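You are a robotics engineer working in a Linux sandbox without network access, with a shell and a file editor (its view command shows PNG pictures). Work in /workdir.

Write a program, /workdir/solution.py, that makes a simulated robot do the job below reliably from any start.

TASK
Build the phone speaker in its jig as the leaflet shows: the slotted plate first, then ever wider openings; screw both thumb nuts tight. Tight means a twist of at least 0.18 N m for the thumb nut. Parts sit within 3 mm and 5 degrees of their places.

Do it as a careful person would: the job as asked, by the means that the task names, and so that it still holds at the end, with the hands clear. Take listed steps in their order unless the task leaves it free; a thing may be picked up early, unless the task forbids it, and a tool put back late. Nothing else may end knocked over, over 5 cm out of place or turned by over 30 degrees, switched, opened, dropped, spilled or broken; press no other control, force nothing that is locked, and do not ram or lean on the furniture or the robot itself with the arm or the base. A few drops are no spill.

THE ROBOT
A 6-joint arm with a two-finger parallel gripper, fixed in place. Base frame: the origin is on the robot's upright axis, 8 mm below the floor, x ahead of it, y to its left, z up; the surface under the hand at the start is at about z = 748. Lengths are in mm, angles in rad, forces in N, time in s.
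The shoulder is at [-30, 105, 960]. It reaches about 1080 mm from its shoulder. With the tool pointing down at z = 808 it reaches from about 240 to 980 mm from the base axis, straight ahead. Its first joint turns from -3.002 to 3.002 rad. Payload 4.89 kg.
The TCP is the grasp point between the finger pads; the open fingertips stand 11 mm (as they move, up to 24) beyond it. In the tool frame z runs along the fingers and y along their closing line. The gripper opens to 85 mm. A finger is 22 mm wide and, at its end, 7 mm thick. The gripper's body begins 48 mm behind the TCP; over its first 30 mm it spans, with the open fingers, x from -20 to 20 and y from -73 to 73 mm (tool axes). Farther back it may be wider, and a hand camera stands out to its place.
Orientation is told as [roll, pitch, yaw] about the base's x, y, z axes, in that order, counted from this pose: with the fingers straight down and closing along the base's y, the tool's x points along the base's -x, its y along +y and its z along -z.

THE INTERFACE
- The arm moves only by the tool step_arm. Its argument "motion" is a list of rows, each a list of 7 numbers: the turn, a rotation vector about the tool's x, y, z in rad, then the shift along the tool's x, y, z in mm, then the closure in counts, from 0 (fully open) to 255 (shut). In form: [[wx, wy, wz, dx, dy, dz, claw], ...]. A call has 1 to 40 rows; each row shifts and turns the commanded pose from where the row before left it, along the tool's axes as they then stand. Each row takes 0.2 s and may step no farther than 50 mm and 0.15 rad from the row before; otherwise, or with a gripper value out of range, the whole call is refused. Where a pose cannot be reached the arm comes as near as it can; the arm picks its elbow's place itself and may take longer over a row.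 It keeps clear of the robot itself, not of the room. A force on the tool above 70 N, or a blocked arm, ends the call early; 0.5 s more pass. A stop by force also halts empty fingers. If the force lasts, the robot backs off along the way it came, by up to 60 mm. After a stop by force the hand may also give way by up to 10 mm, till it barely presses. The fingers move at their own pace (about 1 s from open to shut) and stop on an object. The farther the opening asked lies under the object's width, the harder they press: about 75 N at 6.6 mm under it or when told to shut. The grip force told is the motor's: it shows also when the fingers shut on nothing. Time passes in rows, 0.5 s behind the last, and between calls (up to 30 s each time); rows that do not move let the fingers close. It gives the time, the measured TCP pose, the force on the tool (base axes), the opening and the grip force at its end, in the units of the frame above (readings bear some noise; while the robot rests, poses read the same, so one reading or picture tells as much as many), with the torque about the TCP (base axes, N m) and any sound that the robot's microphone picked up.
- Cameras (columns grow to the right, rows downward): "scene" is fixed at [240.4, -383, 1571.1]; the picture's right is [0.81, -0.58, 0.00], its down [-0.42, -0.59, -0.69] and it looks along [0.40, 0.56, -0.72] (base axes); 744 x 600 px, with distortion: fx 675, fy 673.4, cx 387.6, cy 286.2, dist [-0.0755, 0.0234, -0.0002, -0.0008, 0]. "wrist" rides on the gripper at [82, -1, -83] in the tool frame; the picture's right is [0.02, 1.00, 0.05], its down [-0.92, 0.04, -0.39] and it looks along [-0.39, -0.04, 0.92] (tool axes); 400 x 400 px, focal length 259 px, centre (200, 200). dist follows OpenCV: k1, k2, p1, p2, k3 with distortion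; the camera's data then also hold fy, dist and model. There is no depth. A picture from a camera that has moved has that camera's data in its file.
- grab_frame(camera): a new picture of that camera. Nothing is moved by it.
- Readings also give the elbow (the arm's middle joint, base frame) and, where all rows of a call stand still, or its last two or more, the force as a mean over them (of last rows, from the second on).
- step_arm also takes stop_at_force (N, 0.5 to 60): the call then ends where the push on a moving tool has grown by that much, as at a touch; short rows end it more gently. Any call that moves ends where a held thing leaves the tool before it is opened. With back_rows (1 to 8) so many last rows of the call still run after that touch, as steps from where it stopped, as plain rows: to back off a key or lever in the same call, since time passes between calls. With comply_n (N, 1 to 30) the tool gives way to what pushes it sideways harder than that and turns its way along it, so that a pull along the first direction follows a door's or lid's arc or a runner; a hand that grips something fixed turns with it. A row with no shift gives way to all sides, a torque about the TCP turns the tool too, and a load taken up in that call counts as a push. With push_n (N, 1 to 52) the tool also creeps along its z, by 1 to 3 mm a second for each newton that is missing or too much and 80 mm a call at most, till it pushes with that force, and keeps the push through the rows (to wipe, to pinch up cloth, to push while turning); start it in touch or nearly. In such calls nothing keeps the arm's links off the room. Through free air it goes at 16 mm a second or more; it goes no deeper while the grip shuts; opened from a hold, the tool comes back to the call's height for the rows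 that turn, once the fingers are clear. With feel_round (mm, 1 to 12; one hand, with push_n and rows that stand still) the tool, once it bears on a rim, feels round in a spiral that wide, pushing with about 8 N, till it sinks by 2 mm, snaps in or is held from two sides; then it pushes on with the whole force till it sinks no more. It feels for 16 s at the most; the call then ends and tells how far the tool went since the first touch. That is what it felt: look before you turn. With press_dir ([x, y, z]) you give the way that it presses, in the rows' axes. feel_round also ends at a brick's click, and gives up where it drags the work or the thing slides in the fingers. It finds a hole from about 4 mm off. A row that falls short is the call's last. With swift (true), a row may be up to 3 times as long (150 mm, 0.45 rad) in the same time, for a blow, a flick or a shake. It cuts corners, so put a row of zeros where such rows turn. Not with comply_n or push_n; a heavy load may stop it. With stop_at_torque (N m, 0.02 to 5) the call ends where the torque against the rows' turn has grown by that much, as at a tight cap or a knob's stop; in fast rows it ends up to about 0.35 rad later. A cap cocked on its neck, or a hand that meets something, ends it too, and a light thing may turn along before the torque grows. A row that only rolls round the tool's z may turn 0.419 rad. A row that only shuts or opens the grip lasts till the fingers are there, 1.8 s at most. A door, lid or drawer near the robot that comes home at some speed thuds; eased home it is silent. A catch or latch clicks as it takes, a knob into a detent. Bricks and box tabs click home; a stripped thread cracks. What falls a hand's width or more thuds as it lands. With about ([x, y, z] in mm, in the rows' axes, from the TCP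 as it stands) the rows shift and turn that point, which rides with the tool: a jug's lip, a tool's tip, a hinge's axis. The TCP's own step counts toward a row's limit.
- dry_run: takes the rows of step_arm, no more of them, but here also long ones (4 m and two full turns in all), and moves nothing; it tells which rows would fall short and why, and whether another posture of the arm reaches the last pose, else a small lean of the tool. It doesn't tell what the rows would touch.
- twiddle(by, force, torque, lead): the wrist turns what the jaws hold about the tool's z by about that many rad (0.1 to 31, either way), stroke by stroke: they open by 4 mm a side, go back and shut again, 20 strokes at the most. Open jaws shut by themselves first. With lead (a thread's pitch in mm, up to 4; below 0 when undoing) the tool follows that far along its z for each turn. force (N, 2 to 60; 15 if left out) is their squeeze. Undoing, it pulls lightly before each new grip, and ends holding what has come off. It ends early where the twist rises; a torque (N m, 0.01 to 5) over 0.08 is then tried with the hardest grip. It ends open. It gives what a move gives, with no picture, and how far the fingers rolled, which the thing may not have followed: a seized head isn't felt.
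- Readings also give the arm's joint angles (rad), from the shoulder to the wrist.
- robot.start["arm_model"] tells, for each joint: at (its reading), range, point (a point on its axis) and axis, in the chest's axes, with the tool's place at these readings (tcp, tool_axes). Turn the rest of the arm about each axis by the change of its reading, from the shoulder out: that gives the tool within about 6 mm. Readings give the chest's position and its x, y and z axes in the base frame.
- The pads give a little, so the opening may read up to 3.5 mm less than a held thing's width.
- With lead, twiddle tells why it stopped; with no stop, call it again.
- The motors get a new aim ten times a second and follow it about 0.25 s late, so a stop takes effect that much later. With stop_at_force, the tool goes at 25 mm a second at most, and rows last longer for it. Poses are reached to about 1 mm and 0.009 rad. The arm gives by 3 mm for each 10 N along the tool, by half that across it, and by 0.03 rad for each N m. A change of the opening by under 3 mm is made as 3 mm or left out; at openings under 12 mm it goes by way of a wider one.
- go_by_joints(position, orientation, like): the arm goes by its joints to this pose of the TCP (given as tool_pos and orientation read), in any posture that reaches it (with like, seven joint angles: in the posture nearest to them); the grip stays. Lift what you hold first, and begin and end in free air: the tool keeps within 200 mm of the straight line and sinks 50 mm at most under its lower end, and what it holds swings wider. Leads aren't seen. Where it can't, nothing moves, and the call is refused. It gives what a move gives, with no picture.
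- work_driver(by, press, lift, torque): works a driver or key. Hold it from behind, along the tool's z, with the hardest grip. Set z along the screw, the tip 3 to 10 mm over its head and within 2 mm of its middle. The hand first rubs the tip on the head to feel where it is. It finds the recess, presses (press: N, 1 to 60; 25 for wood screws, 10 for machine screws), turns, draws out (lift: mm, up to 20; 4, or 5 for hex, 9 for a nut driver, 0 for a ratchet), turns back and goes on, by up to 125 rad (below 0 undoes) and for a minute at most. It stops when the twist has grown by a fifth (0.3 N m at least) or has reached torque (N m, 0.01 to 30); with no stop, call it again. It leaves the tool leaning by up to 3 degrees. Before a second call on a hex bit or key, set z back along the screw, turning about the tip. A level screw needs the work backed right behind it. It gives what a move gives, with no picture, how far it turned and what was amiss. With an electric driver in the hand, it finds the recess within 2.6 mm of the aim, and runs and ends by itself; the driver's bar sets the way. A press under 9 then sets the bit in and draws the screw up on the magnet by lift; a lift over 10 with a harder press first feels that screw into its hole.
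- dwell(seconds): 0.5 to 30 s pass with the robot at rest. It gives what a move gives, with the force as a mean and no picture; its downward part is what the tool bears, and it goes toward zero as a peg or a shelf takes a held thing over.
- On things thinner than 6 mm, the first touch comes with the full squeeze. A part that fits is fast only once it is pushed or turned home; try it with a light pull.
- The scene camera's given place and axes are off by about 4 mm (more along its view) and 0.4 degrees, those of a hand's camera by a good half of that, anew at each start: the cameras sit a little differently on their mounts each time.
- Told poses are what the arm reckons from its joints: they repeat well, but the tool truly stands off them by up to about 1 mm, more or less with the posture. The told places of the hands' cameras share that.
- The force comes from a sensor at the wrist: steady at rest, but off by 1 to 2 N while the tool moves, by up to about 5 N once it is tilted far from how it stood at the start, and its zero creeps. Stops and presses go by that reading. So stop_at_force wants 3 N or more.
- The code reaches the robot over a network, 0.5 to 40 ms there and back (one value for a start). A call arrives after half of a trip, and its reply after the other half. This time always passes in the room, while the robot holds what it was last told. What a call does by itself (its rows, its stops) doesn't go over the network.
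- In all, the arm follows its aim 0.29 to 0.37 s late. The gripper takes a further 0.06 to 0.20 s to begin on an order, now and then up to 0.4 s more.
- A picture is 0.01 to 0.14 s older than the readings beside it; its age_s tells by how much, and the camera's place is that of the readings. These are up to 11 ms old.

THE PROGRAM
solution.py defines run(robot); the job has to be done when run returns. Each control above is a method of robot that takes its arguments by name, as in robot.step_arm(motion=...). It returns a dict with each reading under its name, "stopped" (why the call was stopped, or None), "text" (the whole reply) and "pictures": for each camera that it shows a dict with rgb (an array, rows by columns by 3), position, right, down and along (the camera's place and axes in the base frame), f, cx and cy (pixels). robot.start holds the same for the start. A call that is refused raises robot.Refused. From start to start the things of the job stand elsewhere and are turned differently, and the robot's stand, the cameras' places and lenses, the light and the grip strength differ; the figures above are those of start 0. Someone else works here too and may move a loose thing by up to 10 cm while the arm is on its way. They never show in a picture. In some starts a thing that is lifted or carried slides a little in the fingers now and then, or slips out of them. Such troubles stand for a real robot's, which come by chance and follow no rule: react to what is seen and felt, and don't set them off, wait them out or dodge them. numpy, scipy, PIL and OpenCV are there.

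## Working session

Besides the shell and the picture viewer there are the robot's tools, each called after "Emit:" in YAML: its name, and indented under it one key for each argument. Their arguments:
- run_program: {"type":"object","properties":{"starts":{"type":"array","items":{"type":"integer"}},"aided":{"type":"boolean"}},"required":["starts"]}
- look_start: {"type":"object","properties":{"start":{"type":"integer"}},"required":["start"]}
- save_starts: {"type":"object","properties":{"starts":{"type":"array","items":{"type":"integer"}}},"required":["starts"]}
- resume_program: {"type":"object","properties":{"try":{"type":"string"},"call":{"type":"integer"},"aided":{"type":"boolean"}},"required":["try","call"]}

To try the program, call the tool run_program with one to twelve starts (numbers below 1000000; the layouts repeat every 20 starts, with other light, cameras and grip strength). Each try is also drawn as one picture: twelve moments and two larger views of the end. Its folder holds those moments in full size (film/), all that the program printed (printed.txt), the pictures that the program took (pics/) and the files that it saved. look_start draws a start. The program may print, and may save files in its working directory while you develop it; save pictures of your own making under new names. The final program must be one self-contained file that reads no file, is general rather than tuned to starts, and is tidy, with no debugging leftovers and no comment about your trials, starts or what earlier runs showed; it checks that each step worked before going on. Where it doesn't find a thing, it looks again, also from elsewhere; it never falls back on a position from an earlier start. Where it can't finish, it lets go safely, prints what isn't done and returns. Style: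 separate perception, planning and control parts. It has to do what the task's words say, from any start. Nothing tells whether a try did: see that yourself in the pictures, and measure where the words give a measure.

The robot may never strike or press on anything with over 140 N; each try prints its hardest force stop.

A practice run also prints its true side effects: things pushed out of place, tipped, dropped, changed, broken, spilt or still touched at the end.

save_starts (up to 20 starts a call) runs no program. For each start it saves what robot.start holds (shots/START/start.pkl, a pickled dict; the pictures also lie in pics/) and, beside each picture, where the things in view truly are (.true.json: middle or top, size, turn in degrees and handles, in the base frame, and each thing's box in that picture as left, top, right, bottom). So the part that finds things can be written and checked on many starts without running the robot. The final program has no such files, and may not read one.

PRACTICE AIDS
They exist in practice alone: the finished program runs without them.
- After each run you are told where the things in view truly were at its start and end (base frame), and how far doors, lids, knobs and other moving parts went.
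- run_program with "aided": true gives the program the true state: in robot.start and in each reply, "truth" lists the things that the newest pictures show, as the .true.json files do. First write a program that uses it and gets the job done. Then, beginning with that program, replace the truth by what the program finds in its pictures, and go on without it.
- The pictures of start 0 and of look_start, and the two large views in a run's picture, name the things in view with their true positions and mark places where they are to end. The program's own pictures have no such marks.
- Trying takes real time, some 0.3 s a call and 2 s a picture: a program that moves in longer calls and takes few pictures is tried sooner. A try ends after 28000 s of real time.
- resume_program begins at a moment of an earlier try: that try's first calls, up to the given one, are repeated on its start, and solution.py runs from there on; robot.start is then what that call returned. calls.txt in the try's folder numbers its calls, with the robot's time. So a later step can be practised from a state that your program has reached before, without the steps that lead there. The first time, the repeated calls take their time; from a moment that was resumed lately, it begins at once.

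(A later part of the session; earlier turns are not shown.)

```bash
cd /workdir && cat src/d_plan.py src/e_arm.py
```

```text
# ======================================================================================
# Planning
# ======================================================================================

LEAN_RANGE = (-0.5, 0.95)
BARRED = 1000.0


def tool_pose(position, yaw, lean=0.0):
    """The tool pointing down; a lean above zero turns the wrist camera toward the vertical."""
    return Pose(rotation(yaw * UP) @ FINGERS_DOWN @ rotation([0, lean, 0]), np.array(position, float))


class Posture:
    """How the arm stands at a tool pose: its first and last joints, and its forearm's end from the shoulder."""

    def __init__(self, tool):
        wrist = tool.apply(-TOOL_LENGTH * UP) - SHOULDER
        self.heading = np.arctan2(wrist[1], wrist[0]) - np.arcsin(min(1.0, ARM_OFFSET / np.hypot(*wrist[:2])))
        self.forward, across, _ = rotation(self.heading * UP).T
        link = unit(np.cross(across, tool.R[:, 2]))
        self.turn = np.arctan2(link @ tool.R[:, 1], link @ tool.R[:, 0])
        self.out, self.up = [self.forward, UP] @ (wrist + WRIST_LINK * link)


def within_reach(tool):
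    """The pose, drawn toward the robot if the arm would have to stretch fully for it."""
    posture = Posture(tool)
    excess = posture.out - np.sqrt(max(0.0, ARM_REACH ** 2 - posture.up ** 2))
    return Pose(tool.R, tool.p - max(0.0, excess) * posture.forward)


def strain(tool):
    """How awkward a tool pose is for the arm; a joint's range, its reach or a forearm too near the table bar it."""
    posture = Posture(tool)
    barred = (abs(posture.turn) > WRIST_LIMIT or np.hypot(posture.out, posture.up) > ARM_REACH
              or SHOULDER[2] + posture.up < tool.p[2] + 100.0)
    return 0.3 * abs(posture.turn - 0.7) + BARRED * barred


def interpolate(start, end, step):
    """Poses within reach along the line to `end`, turning the way that keeps the last joint within its range."""
    before, after = Posture(start), Posture(end)
    sweep = after.turn - before.turn + wrap(after.heading - before.heading)
    lean = rotation_vector(start.R.T @ rotation(-sweep * UP) @ end.R)
    count = max(1, int(np.ceil(max(distance(start, end) / step, abs(sweep) / 0.13) + np.linalg.norm(lean) / 0.13)))
    return [within_reach(Pose(rotation(share * sweep * UP) @ start.R @ rotation(share * lean),
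                              start.p + share * (end.p - start.p)))
            for share in np.arange(1, count + 1) / count]


def viewpoint(mount, target, stand_off, yaw, lean=0.15):
    """The tool pose from which the wrist camera has the target in the middle of its unobstructed field."""
    camera = tool_pose(np.zeros(3), yaw, lean) @ mount
    return within_reach(tool_pose(target - camera.apply(stand_off * unit(np.array([0.0, -0.25, 1.0]))), yaw, lean))


def overhead(mount, target, height, yaw):
    """The upright tool pose that puts the wrist camera straight above the target."""
    return tool_pose(target + height * UP, yaw).shifted(*-mount.p)


def tool_yaw(pose):
    return wrap(pose.yaw + np.pi)


def cheapest(options, extra_cost):
    """Of (cost, option) pairs, the option that costs least with its extra cost; None if all are barred."""
    best, least = None, BARRED
    for cost, option in sorted(options, key=lambda pair: pair[0]):
        if cost < least and (total := cost + extra_cost(option)) < least:
            best, least = option, total
    return best


class Solid:
    """Blocks, each given by its low and its high corner, in a frame."""

    def __init__(self, pose, blocks, scale):
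        self.pose = pose
        self.low, self.high = scale * np.array(blocks, float).swapaxes(0, 1)

    @staticmethod
    def of(part):
        return Solid(part.pose, part.shape.blocks, part.scale)

    def distance(self, points):
        beyond = abs(self.pose.local(points)[:, None] - (self.low + self.high) / 2) - (self.high - self.low) / 2
        return float((np.linalg.norm(np.maximum(beyond, 0), axis=-1) + np.minimum(beyond.max(axis=-1), 0)).min())


def clearance(solids, points):
    return min(solid.distance(points) for solid in solids)


@dataclass
class Bench:
    """What is known of the work. The jig's frame lies on the speaker's back, with y pointing away from the robot.

    `loose` has the parts that lie about, `stack` the shapes on the studs, `screwed` the sides whose stud has a nut,
    and `tight` those where that nut is tight.
    """
    jig: Pose
    scale: float
    loose: list
    stack: list = field(default_factory=list)
    screwed: set = field(default_factory=set)
    tight: set = field(default_factory=set)

    def place(self, point):
        return self.jig.apply(self.scale * np.asarray(point, float))

    def stud_tip(self, side):
        return self.place([side * STUD_OFFSET, 0, STUD_HEIGHT])

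    def seat(self, shape):
        """The part at the height where it belongs."""
        order = [*PLATES, NUT]
        height = sum(each.thickness for each in order[:order.index(shape) + 1])
        return Part(shape, self.jig.raised(self.scale * height), self.scale)

    def started_nut(self, side):
        """The nut as it stands on this stud after its first turn."""
        return Part(NUT, Pose(p=self.stud_tip(side) + self.scale * (NUT_HEIGHT - 2.6) * UP), self.scale)

    def stroke_yaw(self, side):
        """The tool's yaw over this stud that leaves the wrist the longest clockwise turn."""
        return Posture(tool_pose(self.stud_tip(side), 0.0)).heading + WRIST_LIMIT

    @property
    def heading(self):
        return self.jig.yaw + np.pi / 2

    @property
    def stacking_yaw(self):
        """The tool's yaw that has the fingers on either side of the stack."""
        return self.jig.yaw + np.pi

    @property
    def board_height(self):
        return self.jig.p[2] - self.scale * BACK.thickness

    @property
    def stack_height(self):
        return self.jig.p[2] + self.scale * sum(shape.thickness for shape in self.stack)

    @property
    def floors(self):
        """The heights of the board, of the table under it and of the stack's top."""
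        return self.board_height, self.board_height - self.scale * BOARD_THICKNESS, self.stack_height

    @property
    def travel_height(self):
        return self.stud_tip(1)[2] + 55.0

    def may_be_loose(self, part):
        """False for what is built in, is on the leaflet or far from the board, and for a nut that rests on nothing."""
        x, y, z = self.jig.local(part.pose.p) / self.scale
        if part.shape in self.stack or abs(x) > BOARD_END + 160 or y > BOARD_REAR + 15 or z < -50:
            return False
        if part.shape in PLATES:
            return True
        on_stud = any(np.hypot(x - side * STUD_OFFSET, y) < (20 if side in self.screwed else 6) for side in SIDES)
        return not on_stud and clearance([self.ground(), *self.speaker()], [part.pose.p]) < 45

    def note(self, parts):
        """Takes in newer sightings of loose parts."""
        for part in filter(self.may_be_loose, parts):
            self.forget(part)
            self.loose.append(part)

    def forget(self, part):
        self.loose = [old for old in self.loose if not same_thing(old, part)]

    def places_to_search(self, near):
        spots = [(0, 60), (-240, 60), (240, 60), (240, -120), (0, -120), (-240, -120), (-450, 60), (450, 60)]
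        return [near, *sorted((self.place([x, y, 0]) for x, y in spots), key=lambda at: np.linalg.norm(at - near))]

    def ground(self):
        """The board and the table, set a little low, since the fingers may feel for them."""
        top = -BACK.thickness - 3.5
        table = top - BOARD_THICKNESS
        return Solid(self.jig, [((-BOARD_END, BOARD_FRONT, -200), (BOARD_END, BOARD_REAR, top)),
                                ((-2000, -2000, -200), (2000, 2000, table))], self.scale)

    def speaker(self):
        """The back between the jig's fences, its studs and all that is on them."""
        x, y, foot = PLATE_LENGTH / 2 + 9, PLATE_WIDTH / 2 + 9, -BACK.thickness
        blocks = [*BACK.blocks, ((-x, -y, foot), (x, y, foot + RISER_HEIGHT))]
        for side in (-1, 1):
            radius, top = (NUT_RADIUS, STUD_HEIGHT + NUT_HEIGHT) if side in self.screwed else (4, STUD_HEIGHT)
            blocks.append(((side * STUD_OFFSET - radius, -radius, 0), (side * STUD_OFFSET + radius, radius, top)))
        return [Solid(self.jig, blocks, self.scale), *(Solid.of(self.seat(shape)) for shape in self.stack)]

    def obstacles(self):
        """The loose parts, the speaker and the leaflet, which leans back behind the board."""
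        foot = Pose(self.jig.R @ rotation([-0.45, 0, 0]), self.place([0, BOARD_REAR + 3, -BACK.thickness - BOARD_THICKNESS]))
        return [*map(Solid.of, self.loose), *self.speaker(), Solid(foot, [((-280, 0, 0), (280, 150, 320))], self.scale)]


def same_thing(a, b):
    if a.shape in NUTS and b.shape in NUTS:
        return np.linalg.norm((a.pose.p - b.pose.p)[:2]) < 20
    return a.shape is b.shape


@dataclass(frozen=True)
class Grasp:
    """A pinch: `pose` has the tool's axes and lies midway between the fingers, level with the part's top.

    The part measures `span` between the fingers as it lies, and `width` if they turn it square.
    """
    pose: Pose
    width: float
    span: float
    opening: float
    depth: float

    def tool(self, depth, opening):
        """The tool pose that puts the fingertips this far below the part's top."""
        return self.pose.shifted(z=depth - fingertip_reach(opening))

    @property
    def hover(self):
        return self.tool(-30.0, self.opening)

    @property
    def sweep(self):
        """Lines along the fingertips, side by side over the ground that they pass as they close."""
        across = np.linspace(self.span / 2 + 3, self.opening / 2 + FINGER_THICKNESS + 1, 7)
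        return self.pose.apply([[(x, y, self.depth) for x in range(-13, 14, 2)] for y in (*-across[::-1], *across)])

    def likeness(self, other):
        """1 if both put the fingers in the same places, and less the more they differ."""
        return max(np.exp(-abs(self.sweep - sweep).max() / 10) for sweep in (other.sweep, other.sweep[::-1, ::-1]))


def pinches(shape):
    """Where a part can be pinched, as (one finger's place, the other's place, cost)."""
    a, b = PLATE_LENGTH / 2, PLATE_WIDTH / 2
    if shape is ON_SIDE:
        return [((0, -NUT_RADIUS), (0, NUT_RADIUS), 0), ((0, NUT_RADIUS), (0, -NUT_RADIUS), 8)]
    if shape in NUTS:
        return [(-rim, rim, 0) for rim in circle_edge((0, 0), NUT_RADIUS, 24)[:, :2]]
    if shape is SLOTTED:
        (end, _), _, (_, step), (_, bottom) = NOTCH
        found = [((0, -b), (0, bottom), 0), *(((x, -b), (x, step), 3) for x in (-25, 25))]
        found += [((side * end, b / 2), (side * a, b / 2), 10) for side in (-1, 1)]
        shifts = []
    else:
        end, rail, _ = shape.points[shape.section == Shape.INNER].max(axis=0)
        shifts = range(-30, 31, 10)
        found = [((x, side * rail), (x, side * b), 3 + abs(x) / 15) for x in shifts if abs(x) + 15 < end for side in (-1, 1)]
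        found += [((side * end, 0), (side * a, 0), 10) for side in (-1, 1) if rail > 13]
    found += [((x, -b), (x, b), abs(x) / 15) for x in shifts] + [((x, -b), (x, b), 8) for x in (-55, 55)]
    return found + [(second, first, cost) for first, second, cost in found]


def slants(square, shape):
    """Turns of the tool, in its own axes, away from square with the part, each with its cost.

    A nut that has to be tipped over is taken leaning back. For a leaning plate the tool may stay more upright.
    """
    if shape in (UPTURNED, ON_SIDE):
        return [(np.array([0.0, share * LEAN_RANGE[0], 0.0]), 5.0 * (1 - share)) for share in (1, 0, -1)]
    axis = unit(np.cross(UP, -square.R[2]))
    return [(angle * axis, angle * (abs(axis) @ [12, 3, 0]) + 25 * max(0.0, square.tilt - angle - 0.45))
            for angle in np.linspace(0, square.tilt, 1 + round(square.tilt / 0.2))]


def grasp_options(part):
    """Grasps with their costs."""
    thickness = part.thickness
    if part.shape in NUTS:
        depths = [(thickness - 3.0, 0.0), (thickness - 5.5, 1.5), (thickness - 8.0, 4.0)]
    else:
        depths = [(thickness + 3.0, 0.0), (thickness - 1.5, 2.0), (5.5, 4.0), (3.8, 7.0)]
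    for first, second, place_cost in pinches(part.shape):
        (x, y), middle = np.subtract(second, first), np.add(first, second) / 2
        square = Pose(part.pose.R @ FINGERS_DOWN, part.place([*middle, -part.shape.thickness / 2])).turned(np.arctan2(x, y))
        width = part.scale * np.hypot(x, y)
        for slant, slant_cost in slants(square, part.shape):
            cos, sin = np.cos(slant[0]), abs(np.sin(slant[0]))
            pose = (square @ Pose(rotation(slant))).shifted(z=(width * sin - thickness * cos) / 2)
            span = width * cos + thickness * sin
            cost = place_cost + slant_cost + strain(pose.shifted(z=-40))
            for gap, (depth, depth_cost) in product((6.0, 3.0, 2.0), depths):
                yield cost + depth_cost, Grasp(pose, width, span, span + 2 * gap, depth)


def choose_grasp(part, bench, failures, view=None):
    """The grasp with room for the hand that is unlike those that failed; a view shows what else is in the way."""
    others = bench.obstacles()
    solids = [*others, bench.ground(), Solid.of(part)]

    def risk(grasp):
        hand = gripper_points(round(grasp.opening))
        room = clearance(solids, grasp.tool(grasp.depth, grasp.opening).apply(hand))
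        between = grasp.pose.apply(list(product((-11, 0, 11), np.linspace(-0.5, 0.5, 12) * grasp.opening, [grasp.depth])))
        sight = np.linspace(grasp.pose.apply([10, 0, -5]), grasp.hover.apply(CAMERA_PLACE), 30)
        return (0.4 * max(0.0, 5.0 - room) ** 2
                + 20.0 * (clearance(others, between) < 0) + 6.0 * (clearance(others, sight) < 0)
                + BARRED * (clearance(solids, grasp.hover.apply(hand)) < 2.0)
                + (3.0 * max(0.0, grasp.depth - part.thickness + 3.5) * clutter(view, grasp.sweep) if view else 0.0)
                + 8.0 * sum(grasp.likeness(failure) for failure in failures))

    return cheapest(grasp_options(part), risk)


def is_square(held):
    """Whether a part is held so that it can be put on: a nut along the tool's axis, a plate across its width."""
    if held.shape in NUTS:
        return held.shape is NUT and held.pose.tilt < 0.11
    return abs(held.pose.R[1, 1]) > np.cos(0.13) and held.pose.tilt < 0.35


def choose_rest(held, opening, bench, near, view=None):
    """The tool pose that sets the held part on a free place of the board, as nearly the right way up as it can."""
    down = held.pose.R @ held.shape.down
    lean = np.clip(np.arctan2(-down[0], down[2]), *LEAN_RANGE)
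    outline, hand = held.place(held.shape.points[::4]), gripper_points(round(opening))[::7]
    obstacles = bench.obstacles()
    options = []
    for x, y, turn in product(range(-280, 281, 20), range(0, 181, 20), np.radians(range(0, 360, 45))):
        tool = tool_pose(bench.place([x, y, 0]), bench.jig.yaw + turn, lean).shifted(*-held.pose.p)
        options.append((strain(tool) + 0.01 * np.linalg.norm(tool.p - near), tool))

    def risk(tool):
        middle = tool.apply(held.pose.p)
        cost = max(0.0, 20.0 - clearance(obstacles, tool.apply([*outline, *hand])))
        if held.shape in NUTS:
            regrasp = tool_pose(middle + 15 * UP, tool_yaw(tool), LEAN_RANGE[0])
            cost += max(0.0, 30.0 - clearance(obstacles, regrasp.apply(hand)))
            ground = level_grid(np.array([*middle[:2], bench.board_height]), 28.0, 2.0)
            cost += 40.0 * (clutter(view, ground) if view.shows(view.project(ground)).all() else 1.0)
        return cost

    return cheapest(options, risk)


def aiming_offsets():
    """Sideways shifts to try, in this order, when a hole doesn't find its stud."""
    ring = [(1, 0), (-1, 0), (0, 1), (0, -1), (1, 1), (-1, -1), (1, -1), (-1, 1), (2, 0), (-2, 0)]
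    return [1.3 * np.array([x, y, 0.0]) for x, y in [(0, 0), (0, 0), *ring]]


# ======================================================================================
# Control
# ======================================================================================

class StepFailed(Exception):
    """A step did not work; the hand is left in a state from which the step can be tried again."""


class NotFound(Exception):
    """A thing was not seen from any of the places that were tried."""


class Arm:
    """Moves the tool to poses in the base frame and keeps the newest readings."""

    def __init__(self, robot):
        self.robot = robot
        self.reading = robot.start
        self.aim = self.pose
        self.claw = self.counts(self.opening)
        self.correction = Pose()
        self.mount = self.pose.inverse() @ self.look().told

    @property
    def pose(self):
        turn = Rotation.from_euler("xyz", self.reading["orientation"]).as_matrix()
        return Pose(turn @ FINGERS_DOWN, np.array(self.reading["tool_pos"], float))

    @property
    def twist(self):
        return float(self.reading["torque"][2])

    @property
    def room_to_roll(self):
        return WRIST_LIMIT - float(self.reading["joint angles"][-1])

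    @property
    def opening(self):
        return float(self.reading["grip_width"])

    @property
    def holding(self):
        return self.reading["grip_force"] > 10 and self.opening > 2

    @staticmethod
    def counts(opening):
        return int(np.clip(round(255 * (1 - opening / FULL_OPENING)), 0, 255))

    def look(self):
        picture = self.robot.grab_frame(camera="wrist")["pictures"]["wrist"]
        return View(picture, self.pose, self.opening, self.correction)

    def look_from_scene(self):
        return View(self.robot.grab_frame(camera="scene")["pictures"]["scene"])

    def move(self, *waypoints, step=35.0, **options):
        """Goes through the waypoints; returns False if the arm was stopped on the way."""
        poses = [self.aim]
        for waypoint in waypoints:
            poses += interpolate(poses[-1], waypoint, step)
        changes = [before.inverse() @ after for before, after in zip(poses, poses[1:])]
        rows = [[*rotation_vector(change.R).tolist(), *change.p.tolist(), self.claw] for change in changes]
        for first in range(0, len(rows), 40):
            self.reading = self.robot.step_arm(motion=rows[first:first + 40], **options)
            if self.reading["stopped"] or "out of reach" in self.reading["text"]:
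                self.aim = self.pose
                return False
        self.aim = poses[-1]
        return True

    def go(self, *waypoints):
        """Like move, in free air. Rows are relative, so errors add up on the way; they are made up for at the end."""
        if not self.move(*waypoints):
            return False
        error = self.aim.inverse() @ self.pose
        if np.linalg.norm(error.p) < 2.0 and np.linalg.norm(rotation_vector(error.R)) < 0.02:
            return True
        self.aim = self.pose
        return self.move(waypoints[-1])

    def settle(self, goal, tolerance=0.45):
        """Goes to a nearby pose and corrects the aim until the measured pose agrees with it."""
        self.move(goal)
        for _ in range(5):
            shift, turn = goal.p - self.pose.p, rotation_vector(goal.R @ self.pose.R.T)
            miss = goal.apply(20 * UP) - self.pose.apply(20 * UP)
            if np.linalg.norm(miss[:2]) + 40 * abs(turn[2]) < tolerance and abs(shift[2]) < 1.0:
                break
            self.move(nudged(self.aim, 0.6 * np.concatenate([miss[:2], shift[2:], turn])))

    def feel(self, goal, force, step=5.0):
        """Goes slowly toward a pose; returns True if the tool touched something first."""
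        arrived = self.move(goal, step=step, stop_at_force=force)
        self.aim = Pose(goal.R, self.aim.p)
        return not arrived

    def surface_height(self, point, yaw, opening):
        """Feels with the fingertips for a surface within 10 mm of a point; returns its height, or None."""
        self.claw = self.counts(opening)
        touch = tool_pose(point + fingertip_reach(opening) * UP, yaw)
        self.move(touch.raised(30), touch.raised(30))
        touched = self.feel(touch.raised(10), 4) or self.feel(touch.raised(-10), 4, step=1.0)
        height = self.pose.p[2] - fingertip_reach(self.opening)
        self.move(touch.raised(40))
        return height if touched else None

    def rise_to(self, height):
        self.move(self.aim.at_height(max(self.aim.p[2], height)))

    def let_go(self):
        """Lowers what the fingers hold until it rests, and opens them."""
        if self.holding:
            self.feel(self.aim.raised(-300), 5, step=4.0)
        self.set_opening(self.opening + 9.0)

    def set_opening(self, opening):
        self.claw = self.counts(opening)
        self.move(self.aim)

    def roll(self, angle, step=0.35, **options):
        """Turns the tool clockwise about its own axis; returns False if it was stopped on the way."""
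        count = int(np.ceil(abs(angle) / step))
        self.reading = self.robot.step_arm(motion=[[0, 0, angle / count, 0, 0, 0, self.claw]] * count, **options)
        self.aim = self.pose if self.reading["stopped"] else Pose(self.aim.turned(angle).R, self.pose.p)
        return not self.reading["stopped"]

    def unscrew(self, turns):
        """Undoes the nut between the open fingers; they end up holding it if it has come off."""
        self.reading = self.robot.twiddle(by=-2 * np.pi * turns, lead=-THREAD_PITCH)
        self.aim = self.pose
```

```bash
cd /workdir && cat src/f_task.py | head -300
```

```text
def plates_around(view, centre, radius):
    return find_plates(view, level_poses(view, centre, radius, USUAL_SCALE), USUAL_SCALE)


def likely_places(arm):
    """Where to look for the jig: first where the scene camera shows plates, then all over the arm's front."""
    height = 770.0
    plates = plates_around(arm.look_from_scene(), [600.0, 0.0, height], 750.0)
    if plates:
        middle = np.mean([plate.pose.p[:2] for plate in plates], axis=0)
        for nearer in (60.0, 160.0):
            yield np.array([*middle - nearer * unit(middle), height])
    for heading in (0.0, 0.45, 0.9, -0.45, -0.9):
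        yield np.array([620.0 * np.cos(heading), 620.0 * np.sin(heading), height])


def find_jig(arm):
    """Returns a view from high above the board and the speaker's back as that view shows it."""
    for place in likely_places(arm):
        goal = viewpoint(arm.mount, place, 420.0, np.arctan2(place[1], place[0]))
        arm.go(arm.aim.at_height(goal.p[2]), goal)
        view = arm.look()
        plates = max((plates_around(view, place + rise * UP, 400.0) for rise in (0, -20, 20)), key=len)
        if plates:
            place[2] = np.median([plate.pose.p[2] for plate in plates]) - 4.0
            back = find_back(view, place, 330.0, USUAL_SCALE)
            if back:
                away = back.pose.R[:2, 1] @ back.pose.p[:2] > 0
                return view, back if away else replace(back, pose=back.pose.turned(np.pi))
    raise NotFound("the jig was not found")


def survey(arm):
    """Finds the jig and the loose parts, calibrates the wrist camera on them and takes the height by touch."""
    overview, back = find_jig(arm)
    bench = Bench(back.pose, USUAL_SCALE, [])
    views = [overview]
    for x in (-225, 225, 0):
        arm.go(viewpoint(arm.mount, bench.place([x, 70, 0]), 320.0, bench.heading))
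        views.append(arm.look())
    sightings = [(view, plate) for view in views for plate in plates_around(view, bench.place([0, 90, 4]), 400.0)]
    factor = size_factor(sightings)
    bench.note(resized(view, plate, factor) for view, plate in sorted(sightings, key=lambda pair: pair[1].support))
    back = resized(overview, back, factor)
    for turn in (-np.pi / 2, np.pi / 2):
        arm.go(tool_pose(back.pose.p + 140 * UP, bench.heading + turn))
        views.append(arm.look())
    arm.correction, (*plates, back) = calibrate(views, [*bench.loose, back], Pose())
    bench = Bench(Pose.level(back.pose.p, back.pose.yaw), back.scale, [])

    height = arm.surface_height(bench.jig.p, bench.stacking_yaw, 25.0)
    if height is None:
        raise StepFailed("the fingers did not find the speaker's back")
    bench.jig = bench.jig.at_height(height)
    arm.rise_to(bench.travel_height)

    undersides = [plate.pose.p[2] - plate.thickness for plate in plates]
    error = bench.board_height + bench.scale * RISER_HEIGHT - np.percentile(undersides, 65)
    arm.correction = Pose(p=-error * arm.mount.R[2]) @ arm.correction
    bench.note(replace(plate, pose=plate.pose.raised(error)) for plate in plates)
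    for view in views[1:3]:
        view.camera = view.told @ arm.correction
        bench.note(find_nuts([view], bench.place([0, 90, 0]), 420.0, bench.scale, bench.floors))
    return bench


def require_square(held):
    if not is_square(held):
        raise StepFailed("the part does not sit square in the fingers")
    return held


class Builder:
    """Carries out the leaflet's steps and checks each of them."""
    ATTEMPTS = 16
    ENOUGH_TWIST, FULL_TWIST = 0.26, 0.45

    def __init__(self, arm, bench):
        self.arm, self.bench = arm, bench
        self.failed_grasps, self.false_sightings = [], []
        self.last_had = None

    def travel(self, goal):
        """Goes to a pose; unless it is close by, by way of a height that clears the studs."""
        change = self.arm.aim.inverse() @ goal
        close_by = np.linalg.norm(change.p) < 8.0 and np.linalg.norm(rotation_vector(change.R)) < 0.1
        up, over = (pose.at_height(max(pose.p[2], self.bench.travel_height)) for pose in (self.arm.aim, goal))
        if not (self.arm.go(goal) if close_by else self.arm.go(up, up, over, over, goal)):
            raise StepFailed(self.arm.reading["stopped"] or "a place is out of the arm's reach")

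    def look_from(self, pose):
        self.travel(pose)
        return self.arm.look()

    def require_hold(self):
        if not self.arm.holding:
            raise StepFailed("the part left the fingers")

    # ---- loose parts ----

    def known(self, shapes):
        """The loose parts of these shapes, leaving out sightings that a closer look did not bear out."""
        return [part for part in self.bench.loose if part.shape in shapes
                and all(np.linalg.norm(part.pose.p - place) > 12 for place in self.false_sightings)]

    def look_for(self, shapes, near):
        """Looks down on the board around a place and notes the loose parts there."""
        bench = self.bench
        place = np.array([*near[:2], bench.board_height])
        self.arm.claw = 0
        view = self.look_from(viewpoint(self.arm.mount, place, 340.0, bench.heading))
        if NUT in shapes:
            bench.note(find_nuts([view], place + 10 * UP, 330.0, bench.scale, bench.floors))
            return
        poses = [pose for rise in (40, -10, 15) for pose in level_poses(view, place + rise * UP, 330.0, bench.scale)]
        bench.note(find_plates(view, poses, bench.scale))
        if not self.known(shapes):
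            bench.note(find_plates(view, [*poses, *leaning_poses(view, place, 260.0, bench.scale)], bench.scale))

    def search(self, shapes, near):
        """Returns the nearest loose part of one of these shapes, looking around for one if none is known."""
        for place in self.bench.places_to_search(near):
            if not self.known(shapes):
                self.look_for(shapes, place)
        found = self.known(shapes) or [part for part in self.bench.loose if part.shape in shapes]
        if not found:
            raise NotFound(f"the {shapes[0].name} was not found")
        return min(found, key=lambda part: np.linalg.norm(part.pose.p - near))

    def refit(self, views, part):
        """The loose part as these close views show it."""
        bench = self.bench
        if part.shape in NUTS:
            steep = [view for view in views if unit(view.camera.p - part.pose.p)[2] > 0.6]
            for nut in filter(bench.may_be_loose, find_nuts(steep, part.pose.p, 35.0, bench.scale, bench.floors)):
                return nut
        else:
            plate = refit_part(views, part)
            plate = max(plate, *(identify_plate(views, start.pose, bench.scale) for start in (part, plate)), key=support)
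            if edge_support(views[-1:], plate) > LIKELY:
                if plate.shape is part.shape:
                    return plate
                bench.note([plate])
        raise StepFailed(f"the {part.shape.name} is not where it was seen")

    def plan_grasp(self, part, view=None):
        grasp = choose_grasp(part, self.bench, self.failed_grasps, view)
        if grasp is None:
            raise StepFailed(f"there is no room for the hand at the {part.shape.name}")
        self.arm.claw = self.arm.counts(grasp.opening)
        return grasp

    def approach(self, part):
        """Looks at a loose part from ever nearer; returns it as it was seen last, and a grasp for it."""
        bench = self.bench
        above = viewpoint(self.arm.mount, part.pose.p, 230.0, tool_yaw(self.plan_grasp(part).pose), lean=0.0)
        above = above.at_height(max(above.p[2], bench.travel_height))
        views = [self.look_from(above)]
        part = self.refit(views, part)
        if part.pose.tilt > 0.15 or part.shape in (UPTURNED, ON_SIDE, TILTED):
            aside = [within_reach(above.shifted(y=y)) for y in (-90, 90)]
            views.append(self.look_from(max(aside, key=lambda pose: 3 * distance(pose, above) + distance(pose, bench.jig))))
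            part = self.refit(views, part)
        views.append(self.look_from(self.plan_grasp(part, views[0]).hover))
        part = self.refit(views, part)
        return part, self.plan_grasp(part, views[0])

    def grip(self, part, grasp):
        """Closes the fingers on a part; returns it with its pose in the tool's frame."""
        arm = self.arm
        self.failed_grasps.append(grasp)
        self.travel(grasp.hover)
        depth = grasp.depth
        if arm.feel(grasp.tool(depth, grasp.opening), 5):
            depth = grasp.pose.local(arm.pose.p)[2] + fingertip_reach(grasp.opening) - 1.0
        if depth < 3.0:
            raise StepFailed("something is in the fingers' way")
        narrow, wide = sorted([grasp.width, grasp.span])
        arm.settle(grasp.tool(depth, grasp.span), 0.8)
        arm.set_opening(narrow - 7.0)
        if not arm.holding or not narrow - 4.0 < arm.opening < wide + 2.0:
            arm.set_opening(max(grasp.opening, arm.opening + 4.0))
            raise StepFailed(f"the fingers did not close on the {part.shape.name}")
        self.failed_grasps, self.false_sightings = [], []
        centring = Pose(p=np.array([0.0, -arm.pose.local(grasp.pose.p)[1], 0.0]))
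        return replace(part, pose=centring @ arm.pose.inverse() @ part.pose)

    def pick(self, part):
        """Grips a loose part, and lifts it higher than usual if it hangs far down from the fingers."""
        self.bench.forget(part)
        try:
            part, grasp = self.approach(part)
        except StepFailed:
            self.false_sightings.append(part.pose.p)
            raise
        held = self.grip(part, grasp)
        hang = self.arm.pose.p[2] - part.place(part.shape.points)[:, 2].min()
        if hang > 25.0:
            self.arm.rise_to(self.bench.travel_height + hang - 15.0)
        return held

    def put_down(self, held):
        """Sets the held part down on a free place, unless it has slipped out, and looks how it lies."""
        arm, bench = self.arm, self.bench
        with suppress(StepFailed):
            self.require_hold()
            view = None
            if held.shape in NUTS:
                middle = bench.place([np.copysign(230, bench.jig.local(arm.pose.p)[0]), 70, 0])
                view = self.look_from(viewpoint(arm.mount, middle, 260.0, bench.heading))
            rest = choose_rest(held, arm.opening, bench, arm.pose.p, view)
            self.travel(rest.at_height(bench.travel_height + 20))
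        arm.let_go()
        self.last_had = arm.pose.p
        arm.rise_to(bench.travel_height)
        self.look_for(NUTS if held.shape in NUTS else [held.shape], self.last_had)

    def bring(self, shapes, near, put_on):
        """Picks a part up and puts it on; returns whether that went well. If not, the part is left lying."""
        part = self.search(shapes, near if self.last_had is None else self.last_had)
        self.last_had = part.pose.p
        with suppress(StepFailed):
            held = self.pick(part)
            with suppress(StepFailed):
                put_on(require_square(held))
                self.last_had = None
                return True
            self.put_down(held)
        return False

    def measure_stud(self, side, yaw):
        """Looks straight down on a stud and, unless something hides it, moves the jig's frame to agree with it."""
        bench = self.bench
        for height in (130.0, 130.0, 160.0):
            tip = bench.stud_tip(side)
            found = find_stud(self.look_from(overhead(self.arm.mount, tip, height, yaw)), tip, bench.scale)
            if found is not None:
                bench.jig = Pose(bench.jig.R, bench.jig.p + found - tip)
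                if np.linalg.norm(found - tip) < 3.0:
                    return

    def look_at_held(self, held):
        """The held part as it now sits in the fingers."""
        self.require_hold()
        tool = self.arm.pose
        seen = refit_part([self.arm.look()], replace(held, pose=tool @ held.pose))
        if seen.support < LIKELY:
            raise StepFailed("the part cannot be made out in the fingers")
        return replace(seen, pose=tool.inverse() @ seen.pose)

    # ---- plates ----

    def lower_onto_studs(self, held):
        arm, bench = self.arm, self.bench
        if held.shape is not SLOTTED and held.pose.R[0, 0] < 0:
            held = replace(held, pose=held.pose.turned(np.pi))
        on_tips = bench.jig.at_height(bench.stud_tip(1)[2] + held.thickness)
        self.travel(on_tips.raised(25) @ held.pose.inverse())
        held = require_square(self.look_at_held(held))
        for offset in aiming_offsets():
            arm.settle(on_tips.shifted(*offset).raised(2.5) @ held.pose.inverse())
            self.require_hold()
            arm.feel(arm.aim.raised(-11), 6, step=1.0)
            held = self.look_at_held(held)
            holes = (arm.pose @ held.pose).apply([[-STUD_OFFSET, 0, 0], [STUD_OFFSET, 0, 0]])
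            if holes[:, 2].max() < on_tips.p[2] - 4.5:
                break
            arm.move(arm.aim.raised(on_tips.p[2] + 3 - holes[:, 2].min()))
        else:
            raise StepFailed("the holes did not find the studs")

        overhang = max(0.0, fingertip_reach(arm.opening) - held.pose.p[2] - held.thickness)
        bottom = arm.pose.p[2] + bench.seat(held.shape).pose.p[2] - (arm.pose @ held.pose).p[2] + overhang + 1.0
        for _ in range(3):
            if not arm.feel(arm.aim.at_height(bottom), 12):
                break
            self.require_hold()
        arm.set_opening(arm.opening + 7.0)

    def is_seated(self, shape):
        """Checks by eye that the plate lies on the stack, and presses it down if it hangs on the studs."""
        arm, bench = self.arm, self.bench
        for _ in range(3):
            seat = bench.seat(shape)
            arm.rise_to(bench.stud_tip(1)[2] + 45)
            arm.claw = 0
            view = self.look_from(overhead(arm.mount, bench.stud_tip(1), 130.0, bench.stacking_yaw))
            plate = fit_part([view], seat, (3.0, 2.0, 1.0, 0.8))
            offset = seat.pose.inverse() @ plate.pose
            if plate.support > LIKELY and np.linalg.norm(offset.p) < 4.0 and np.all(abs(offset.R[2, :2]) < [0.035, 0.12]):
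                bench.jig = Pose.level(bench.jig.p, plate.pose.yaw)
                return True
            rises = np.arange(6.0, bench.stud_tip(1)[2] - seat.pose.p[2] + 6.0, 6.0)
            plate = max([plate, *(fit_part([view], replace(seat, pose=seat.pose.raised(rise))) for rise in rises)],
                        key=support)
            offset = seat.pose.inverse() @ plate.pose
            if plate.support < SURE or np.linalg.norm(offset.p[:2]) > 4.0 or offset.p[2] < 0:
                return False
            arm.claw = arm.counts(bench.scale * PLATE_WIDTH - 2 * FINGER_THICKNESS)
            self.travel(tool_pose(plate.pose.p + 35 * UP, bench.stacking_yaw))
```

```bash
cd /workdir && cat src/f_task.py | tail -n +301; cat dev/resurvey.py dev/lib.py dev/wrap.py
```

```text
            arm.feel(arm.aim.at_height(seat.pose.p[2] + 20), 15)
        return False

    def require_seated(self, shape):
        if not self.is_seated(shape):
            raise StepFailed(f"the {shape.name} did not get onto the stack")

    def draw_up(self, shape, height):
        """Grips the uppermost plate on the studs and lifts it; returns it with its pose in the tool's frame."""
        self.measure_stud(1, self.bench.stacking_yaw)
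        plate = self.bench.seat(shape)
        self.bench.forget(plate)
        held = self.grip(plate, self.plan_grasp(plate))
        if self.arm.feel(self.arm.aim.raised(height), 5):
            self.arm.let_go()
            raise StepFailed(f"the {shape.name} did not come up")
        return held

    def add_plate(self, shape):
        """Puts a plate on. One that has slipped and fallen onto the studs is taken up again and set down."""
        bench = self.bench
        self.measure_stud(1, bench.stacking_yaw)
        if not self.bring([shape], bench.jig.p, self.lower_onto_studs):
            self.require_seated(shape)
            self.draw_up(shape, 10.0)
            self.arm.let_go()
        self.require_seated(shape)
        bench.stack.append(shape)

    # ---- nuts ----

    def start_thread(self, held, side):
        """Sets the nut on its stud and gives it a first turn; it has caught if it then stands deeper than on the stud's end."""
        arm, bench = self.arm, self.bench
        on_end = tool_pose(bench.stud_tip(side) + held.thickness * UP, bench.stroke_yaw(side)).shifted(*-held.pose.p)

        def touch(pose, height):
            arm.settle(pose.raised(height), 0.6)
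            self.require_hold()
            touched = arm.feel(arm.aim.raised(-height - 6.5), 4, step=0.6)
            self.require_hold()
            if not touched:
                raise StepFailed("the nut missed the stud")

        self.travel(on_end.shifted(y=45.0 * side).raised(9.0))
        require_square(self.look_at_held(held))
        touch(on_end.shifted(y=4.5 * side), 9.0)
        on_end = on_end.at_height(arm.pose.p[2])
        for offset in aiming_offsets():
            arm.move(arm.aim.at_height(on_end.p[2] + 2.5))
            touch(on_end.shifted(*offset), 2.5)
            arm.roll(arm.room_to_roll, step=0.2, push_n=4, stop_at_torque=0.15)
            self.require_hold()
            if arm.pose.p[2] < on_end.p[2] - 1.1:
                arm.set_opening(arm.opening + 10.0)
                return
            arm.move(on_end.shifted(*offset))
        raise StepFailed("the nut did not find its stud")

    def nut_is_on(self, side):
        """Checks by eye for a nut on this stud, and moves the jig's frame to agree with it."""
        bench, tip = self.bench, self.bench.stud_tip(side)
        view = self.look_from(overhead(self.arm.mount, tip, 140.0, bench.stroke_yaw(side)))
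        nut = fit_part([view], Part(NUT, Pose(p=tip + 10 * UP), bench.scale), (4.0, 2.0, 1.0, 0.8), LEVEL)
        shift = (nut.pose.p - tip) * [1, 1, 0]
        if nut.support < SURE or np.linalg.norm(shift) > 4.0 or not brass_spots(view, nut.pose.p, 12.0):
            return False
        bench.jig = Pose(bench.jig.R, bench.jig.p + shift)
        return True

    def straddle_nut(self, nut, yaw):
        """Puts the open fingers on either side of a nut that is on its stud."""
        arm, width = self.arm, 2 * NUT_RADIUS * nut.scale
        goal = tool_pose(nut.pose.p + (fingertip_reach(width) - 10.0 * nut.scale) * UP, yaw)
        arm.claw = arm.counts(width + 10.0)
        if distance(arm.aim, goal) > 10:
            self.travel(goal.raised(18))
            arm.feel(goal, 5)
        arm.settle(goal, 0.9)

    def screw_down(self, side):
        """Runs the nut down stroke by stroke, then turns on in small steps until it is tight.

        It is tight at the full twist, or if the pads have slipped round it for half a turn after enough twist.
        """
        arm, bench = self.arm, self.bench
        nut, width, step = bench.started_nut(side), 2 * NUT_RADIUS * bench.scale, 0.03
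        most, slipped = 0.0, 0.0
        for _ in range(12):
            self.straddle_nut(nut, bench.stroke_yaw(side))
            idle, room = arm.twist, arm.room_to_roll
            arm.set_opening(width - 11.0)
            self.require_hold()
            arm.roll(room, push_n=4, stop_at_torque=0.12)
            while arm.holding and arm.room_to_roll > step and most < self.FULL_TWIST and slipped < np.pi:
                arm.roll(step)
                most = max(most, arm.twist - idle)
                slipped += step * (most > self.ENOUGH_TWIST)
            advance = bench.scale * THREAD_PITCH * (room - arm.room_to_roll) / (2 * np.pi)
            nut = replace(nut, pose=nut.pose.at_height(max(bench.seat(NUT).pose.p[2], nut.pose.p[2] - advance)))
            arm.set_opening(width + 10.0)
            if most >= self.FULL_TWIST or slipped >= np.pi:
                return
        raise StepFailed("the nut turns without getting tight")

    def nut_is_down(self, side):
        """Checks by touch that the nut bears on the stack."""
        top = np.array([*self.bench.stud_tip(side)[:2], self.bench.seat(NUT).pose.p[2]])
        self.arm.rise_to(top[2] + 55)
        height = self.arm.surface_height(top, tool_yaw(self.arm.aim), 14.0)
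        return height is not None and abs(height - top[2]) < 2.5

    def add_nut(self, side):
        bench = self.bench
        if not self.nut_is_on(side):
            self.measure_stud(side, bench.stroke_yaw(side))
            self.bring(NUTS, bench.place([side * BOARD_END, 0, 0]), partial(self.start_thread, side=side))
        if self.nut_is_on(side):
            bench.screwed.add(side)
        elif self.horn_is_empty():
            raise StepFailed("the nut did not get onto its stud")
        else:
            self.clear_horn()

    def tighten_nut(self, side):
        if not self.nut_is_on(side):
            self.bench.screwed.remove(side)
            raise StepFailed("the nut is not on its stud")
        self.screw_down(side)
        if not self.nut_is_down(side):
            raise StepFailed("the nut does not bear on the stack")
        self.bench.tight.add(side)

    # ---- a nut that has fallen into the horn ----

    def look_into_horn(self, x):
        bench = self.bench
        self.arm.claw = 0
        return self.look_from(overhead(self.arm.mount, bench.place([x, 0, STUD_HEIGHT]), 130.0, bench.stacking_yaw))

    def horn_is_empty(self):
        return throat_brightness(self.look_into_horn(0), self.bench.seat(PLATES[-1])) < 0.3

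    def take_off_nut(self, side):
        arm, bench = self.arm, self.bench
        for _ in range(6):
            if not self.nut_is_on(side):
                bench.screwed.remove(side)
                bench.tight.discard(side)
                return
            nut = bench.started_nut(side)
            self.straddle_nut(nut, bench.heading)
            held = replace(nut, pose=arm.pose.inverse() @ nut.pose)
            arm.unscrew(4)
            if arm.holding:
                arm.set_opening(arm.opening - 7.0)
                self.put_down(held)
        raise StepFailed("the nut could not be taken off again")

    def take_off_plate(self):
        bench = self.bench
        shape = bench.stack.pop()
        for _ in range(self.ATTEMPTS):
            with suppress(StepFailed):
                self.put_down(self.draw_up(shape, bench.stud_tip(1)[2] + 10.0 - bench.stack_height))
            if not self.is_seated(shape):
                return
        raise StepFailed(f"the {shape.name} could not be taken off again")

    def lift_out_nut(self):
        """Lays the fallen nut on the board if it stands high enough above the stack; returns whether it is gone."""
        bench, lifted = self.bench, False
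        for _ in range(4):
            views = [self.look_into_horn(x) for x in (-30, 60)]
            nut = next(find_nuts(views, bench.place([0, 0, 20]), 50.0, bench.scale, bench.floors), None)
            if nut is None:
                return lifted
            bench.note([nut])
            if nut.middle[2] < bench.stack_height + 2.0:
                break
            with suppress(StepFailed):
                self.put_down(self.pick(nut))
                lifted = True
        return False

    def clear_horn(self):
        """Takes the speaker apart until the fingers can reach the fallen nut."""
        for side in sorted(self.bench.screwed):
            self.take_off_nut(side)
        while not self.lift_out_nut() and self.bench.stack:
            self.take_off_plate()

    # ---- the whole job ----

    def steps_left(self):
        """What is still to do, in the leaflet's order, by name."""
        bench = self.bench
        return {**{f"put on the {shape.name}": partial(self.add_plate, shape) for shape in PLATES[len(bench.stack):]},
                **{f"start the {name} nut": partial(self.add_nut, side)
                   for side, name in SIDES.items() if side not in bench.screwed},
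                **{f"tighten the {name} nut": partial(self.tighten_nut, side)
                   for side, name in SIDES.items() if side not in bench.tight}}

    def build(self):
        """Keeps trying the first step that is left, but none more often than ATTEMPTS times."""
        attempts = Counter()
        while self.steps_left():
            name, step = next(iter(self.steps_left().items()))
            attempts[name] += 1
            if attempts[name] > self.ATTEMPTS:
                raise StepFailed(f"all attempts to {name} failed")
            with suppress(StepFailed):
                step()


def run(robot):
    arm, builder = Arm(robot), None
    try:
        builder = Builder(arm, survey(arm))
        builder.build()
        print("The speaker is built and both thumb nuts are tight.")
    except (StepFailed, NotFound, robot.Refused) as problem:
        print(f"Not done: {', '.join(builder.steps_left()) if builder else 'the whole job'} ({problem}).")
    finally:
        arm.let_go()
        arm.move(arm.aim.raised(150))
# replays the survey of recorded runs on their pictures
import sys
src=sys.argv[1]
exec(open('/workdir/dev/lib.py').read().replace('/workdir/src/',f'/workdir/{src}/'))
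class Fake:
    def __init__(s,S,z): s.S=S; s.k=0; s.correction=Pose(); s.z=z; v=s.look(); s.mount=v.tool.inverse()@v.told; s.aim=v.tool
    def look(s):
        x=s.S[s.k]; s.k+=1; return View(x[1],toolpose(x[2]),x[2]['grip_width'],s.correction)
    def look_from_scene(s): s.k+=1; return View(s.S[s.k-1][1])
    def go(s,*a): pass
    rise_to=go
    def surface_height(s,p,*a): s.dz=p[2]-s.z; return s.z
for run in sys.argv[2:]:
    run=run.split('/')[-1]; S=pickle.load(open(f'runs/{run}/shots.pkl','rb')); st=list(states(run).values())[0]; b0=bench_of(st)
    a=Fake(S,b0.jig.p[2]); b=survey(a)
    d=[distance(p.pose,q.pose) for p in b.loose for q in b0.loose if same_thing(p,q)]
    print(run,a.k,len(b.loose),len(b0.loose),len(d),f"dL {160*(b.scale-b0.scale):.2f} dz {a.dz:.1f} djig {distance(b.jig,b0.jig):.2f} dparts {max(d):.1f} corr",a.correction.p-st['corr'][1],f"smin {min(p.support for p in b.loose):.2f}",[p.shape.name for p in b.loose if p.shape not in PLATES+[NUT]])
import glob,pickle,json,time,sys
for f in sorted(glob.glob('/workdir/src/*.py')): exec(compile(open(f).read(),f,'exec'))
np.set_printoptions(precision=2,suppress=True,linewidth=170)
def toolpose(r): return Pose(Rotation.from_euler('xyz',r['orientation']).as_matrix()@FINGERS_DOWN,np.array(r['tool_pos'],float))
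def load(run):
    S=pickle.load(open(f'/workdir/runs/{run}/shots.pkl','rb'))
    return S,[View(s[1],toolpose(s[2]) if s[1]['rgb'].shape[0]==400 else None,s[2]['grip_width']) for s in S]
def draw(view,parts,k=2,gain=1.3,mask=True):
    im=cv2.resize(np.clip(view.image[:,:,::-1]*gain,0,255).astype('uint8'),None,fx=k,fy=k,interpolation=cv2.INTER_CUBIC)
    if mask:
        cs,_=cv2.findContours(cv2.resize(view.clear,None,fx=k,fy=k,interpolation=0),cv2.RETR_LIST,cv2.CHAIN_APPROX_SIMPLE); cv2.drawContours(im,cs,-1,(255,0,0),1)
    for p in parts:
        for u in (view.project(p.place(p.shape.points))+.5)*k-.5: cv2.circle(im,(int(round(u[0])),int(round(u[1]))),1 if k>1.5 else 0,(0,255,0),-1)
    return im
def sheet(ims,n,name='a'):
    ims=list(ims)
    while len(ims)%n: ims.append(ims[0]*0)
    cv2.imwrite(f'/workdir/dev/{name}.png',np.vstack([np.hstack(ims[i:i+n]) for i in range(0,len(ims),n)]))
BY={s.name:s for s in PLATES+[NUT]}
def states(run):
    st=pickle.load(open(f'/workdir/runs/{run}/state.pkl','rb')); return st
def bench_of(s): return Bench(Pose(*s['jig']),s['scale'],[Part(BY[n],Pose(R,p),s['scale']) for n,R,p in s['loose'] if n in BY],PLATES[:s['stack']])
def loadc(run):
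    S,V=load(run); st=states(run); c=Pose(*list(st.values())[-1]['corr'])
    for v in V:
        if v.tool is not None: v.camera=v.told@c
    return S,V,st
def state_at(st,n): return st[max(k for k in st if k<=n)]
def crop(v,p,mm,n=200,gain=1.4,marks=()):
    c=v.project(np.array(p,float)); r=mm*v.focal[0]/np.linalg.norm(v.camera.p-p); k=n/2/r
    M=np.array([[k,0,n/2-c[0]*k],[0,k,n/2-c[1]*k]])
    im=cv2.warpAffine(np.clip(v.image[:,:,::-1]*gain,0,255).astype('uint8'),M,(n,n),flags=cv2.INTER_CUBIC)
    for u in (v.project(np.array(marks))-c)*k+n/2 if len(marks) else []: cv2.circle(im,(int(round(u[0])),int(round(u[1]))),1,(0,255,0),-1)
    return im


# ---- development recorder ----
import pickle as _pickle, time as _time, traceback as _tb
np.set_printoptions(precision=2, suppress=True, linewidth=200)
_LOG = []
def log(*a): _LOG.append(' '.join(str(x) for x in a))
def fp(p): return f"{p.p} rv{np.degrees(rotation_vector(rotation(-p.yaw*UP)@p.R@(np.eye(3) if p.R[2,2]>0 else np.diag([1,-1,-1.]))))[:2]} yaw {np.degrees(p.yaw):.2f}"
class _Rec:
    def __init__(s, robot):
        s._r = robot; s.start = robot.start; s.Refused = robot.Refused; s.shots = []; s.last = robot.start; s.n = 0
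    def __getattr__(s, name):
        f = getattr(s._r, name)
        def call(**kw):
            r = f(**kw); s.n += 1
            if name == 'grab_frame':
                s.shots.append((s.n, r['pictures'][kw['camera']], {k: v for k, v in s.last.items() if k != 'pictures'}, r.get('truth')))
                log(f"  #{s.n} shot {len(s.shots)-1} {kw['camera']}")
            elif name != 'dry_run':
                s.last = r
                std = ('t:', 'tool_pos', 'orientation', 'force:', 'torque:', 'grip_', 'joint', 'elbow', 'chest', 'truth')
                extra = ' | '.join(l for l in r['text'].splitlines() if not l.startswith(std))
                o = {k: (round(v, 2) if isinstance(v, float) else v) for k, v in kw.items() if k != 'motion'}
                log(f"  #{s.n} t{r['t']} {name[:4]}{len(kw.get('motion', []))} {o or ''} p{r['tool_pos']} o{r['orientation']} F{r['force']} T{r['torque']} w{r['grip_width']} g{r['grip_force']} {extra}".replace(', ', ','))
            return r
        return call
def _fmt(x):
    if isinstance(x, Part): return f"<{x.shape.name} {fp(x.pose)} s{x.support:.2f}>"
    if isinstance(x, Pose): return f"<{fp(x)}>"
    if isinstance(x, Shape): return x.name
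    if isinstance(x, Grasp): return f"<grasp {fp(x.pose)} w{x.width:.1f} o{x.opening:.1f} d{x.depth:.1f}>"
    if isinstance(x, Bench) and 1: return f"<bench {fp(x.jig)} L{x.scale*160:.2f} {_fmt(x.loose)}>"
    if isinstance(x, (list, tuple)): return '[' + ' '.join(_fmt(y) for y in x) + ']'
    if isinstance(x, (float, np.floating)): return f"{x:.2f}"
    if isinstance(x, (np.ndarray, int, bool, np.bool_, str, type(None))): return str(x)
    return '.'
_STATE = {}
def _trace(owner, name, args=True):
    f = owner[name] if isinstance(owner, dict) else getattr(owner, name)
    def g(*a, **k):
        if not isinstance(owner, dict):
            log('>>', name, _fmt(a[1:]) if args else '')
            b = a[0].bench
            _STATE[_REC.n] = dict(name=name, jig=(b.jig.R, b.jig.p), scale=b.scale, stack=len(b.stack), corr=(a[0].arm.correction.R, a[0].arm.correction.p),
                                  loose=[(p.shape.name, p.pose.R, p.pose.p) for p in b.loose], shot=len(_REC.shots))
        try: r = f(*a, **k)
        except StepFailed as e:
            log('!!', name, 'FAILED', e); raise
        log('<<', name, _fmt(r), ('moved ' + str(r - a[1])) if name == 'find_stud' and r is not None else '')
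        return r
    if isinstance(owner, dict): owner[name] = g
    else: setattr(owner, name, g)
for _n in ('survey', 'find_jig', 'find_stud', 'choose_grasp', 'size_factor', 'fit_tumbled_nut', 'choose_rest'): _trace(globals(), _n)
for _n in [n for n, v in vars(Builder).items() if callable(v) and n not in ('__init__', 'travel', 'look_from', 'require_hold', 'plan_grasp', 'approach', 'bring', 'known', 'steps_left', 'build', 'look_into_horn')]: _trace(Builder, _n)
_run = run
def run(robot):
    global _REC
    rec = _REC = _Rec(robot); t0 = _time.time()
    try:
        _run(rec)
    except BaseException:
        log(_tb.format_exc()); print(_tb.format_exc()[-300:])
    finally:
        log('real', _time.time() - t0)
        open('log.txt', 'w').write('\n'.join(_LOG) + '\n'); _pickle.dump(rec.shots, open('shots.pkl', 'wb')); _pickle.dump(_STATE, open('state.pkl', 'wb'))
```

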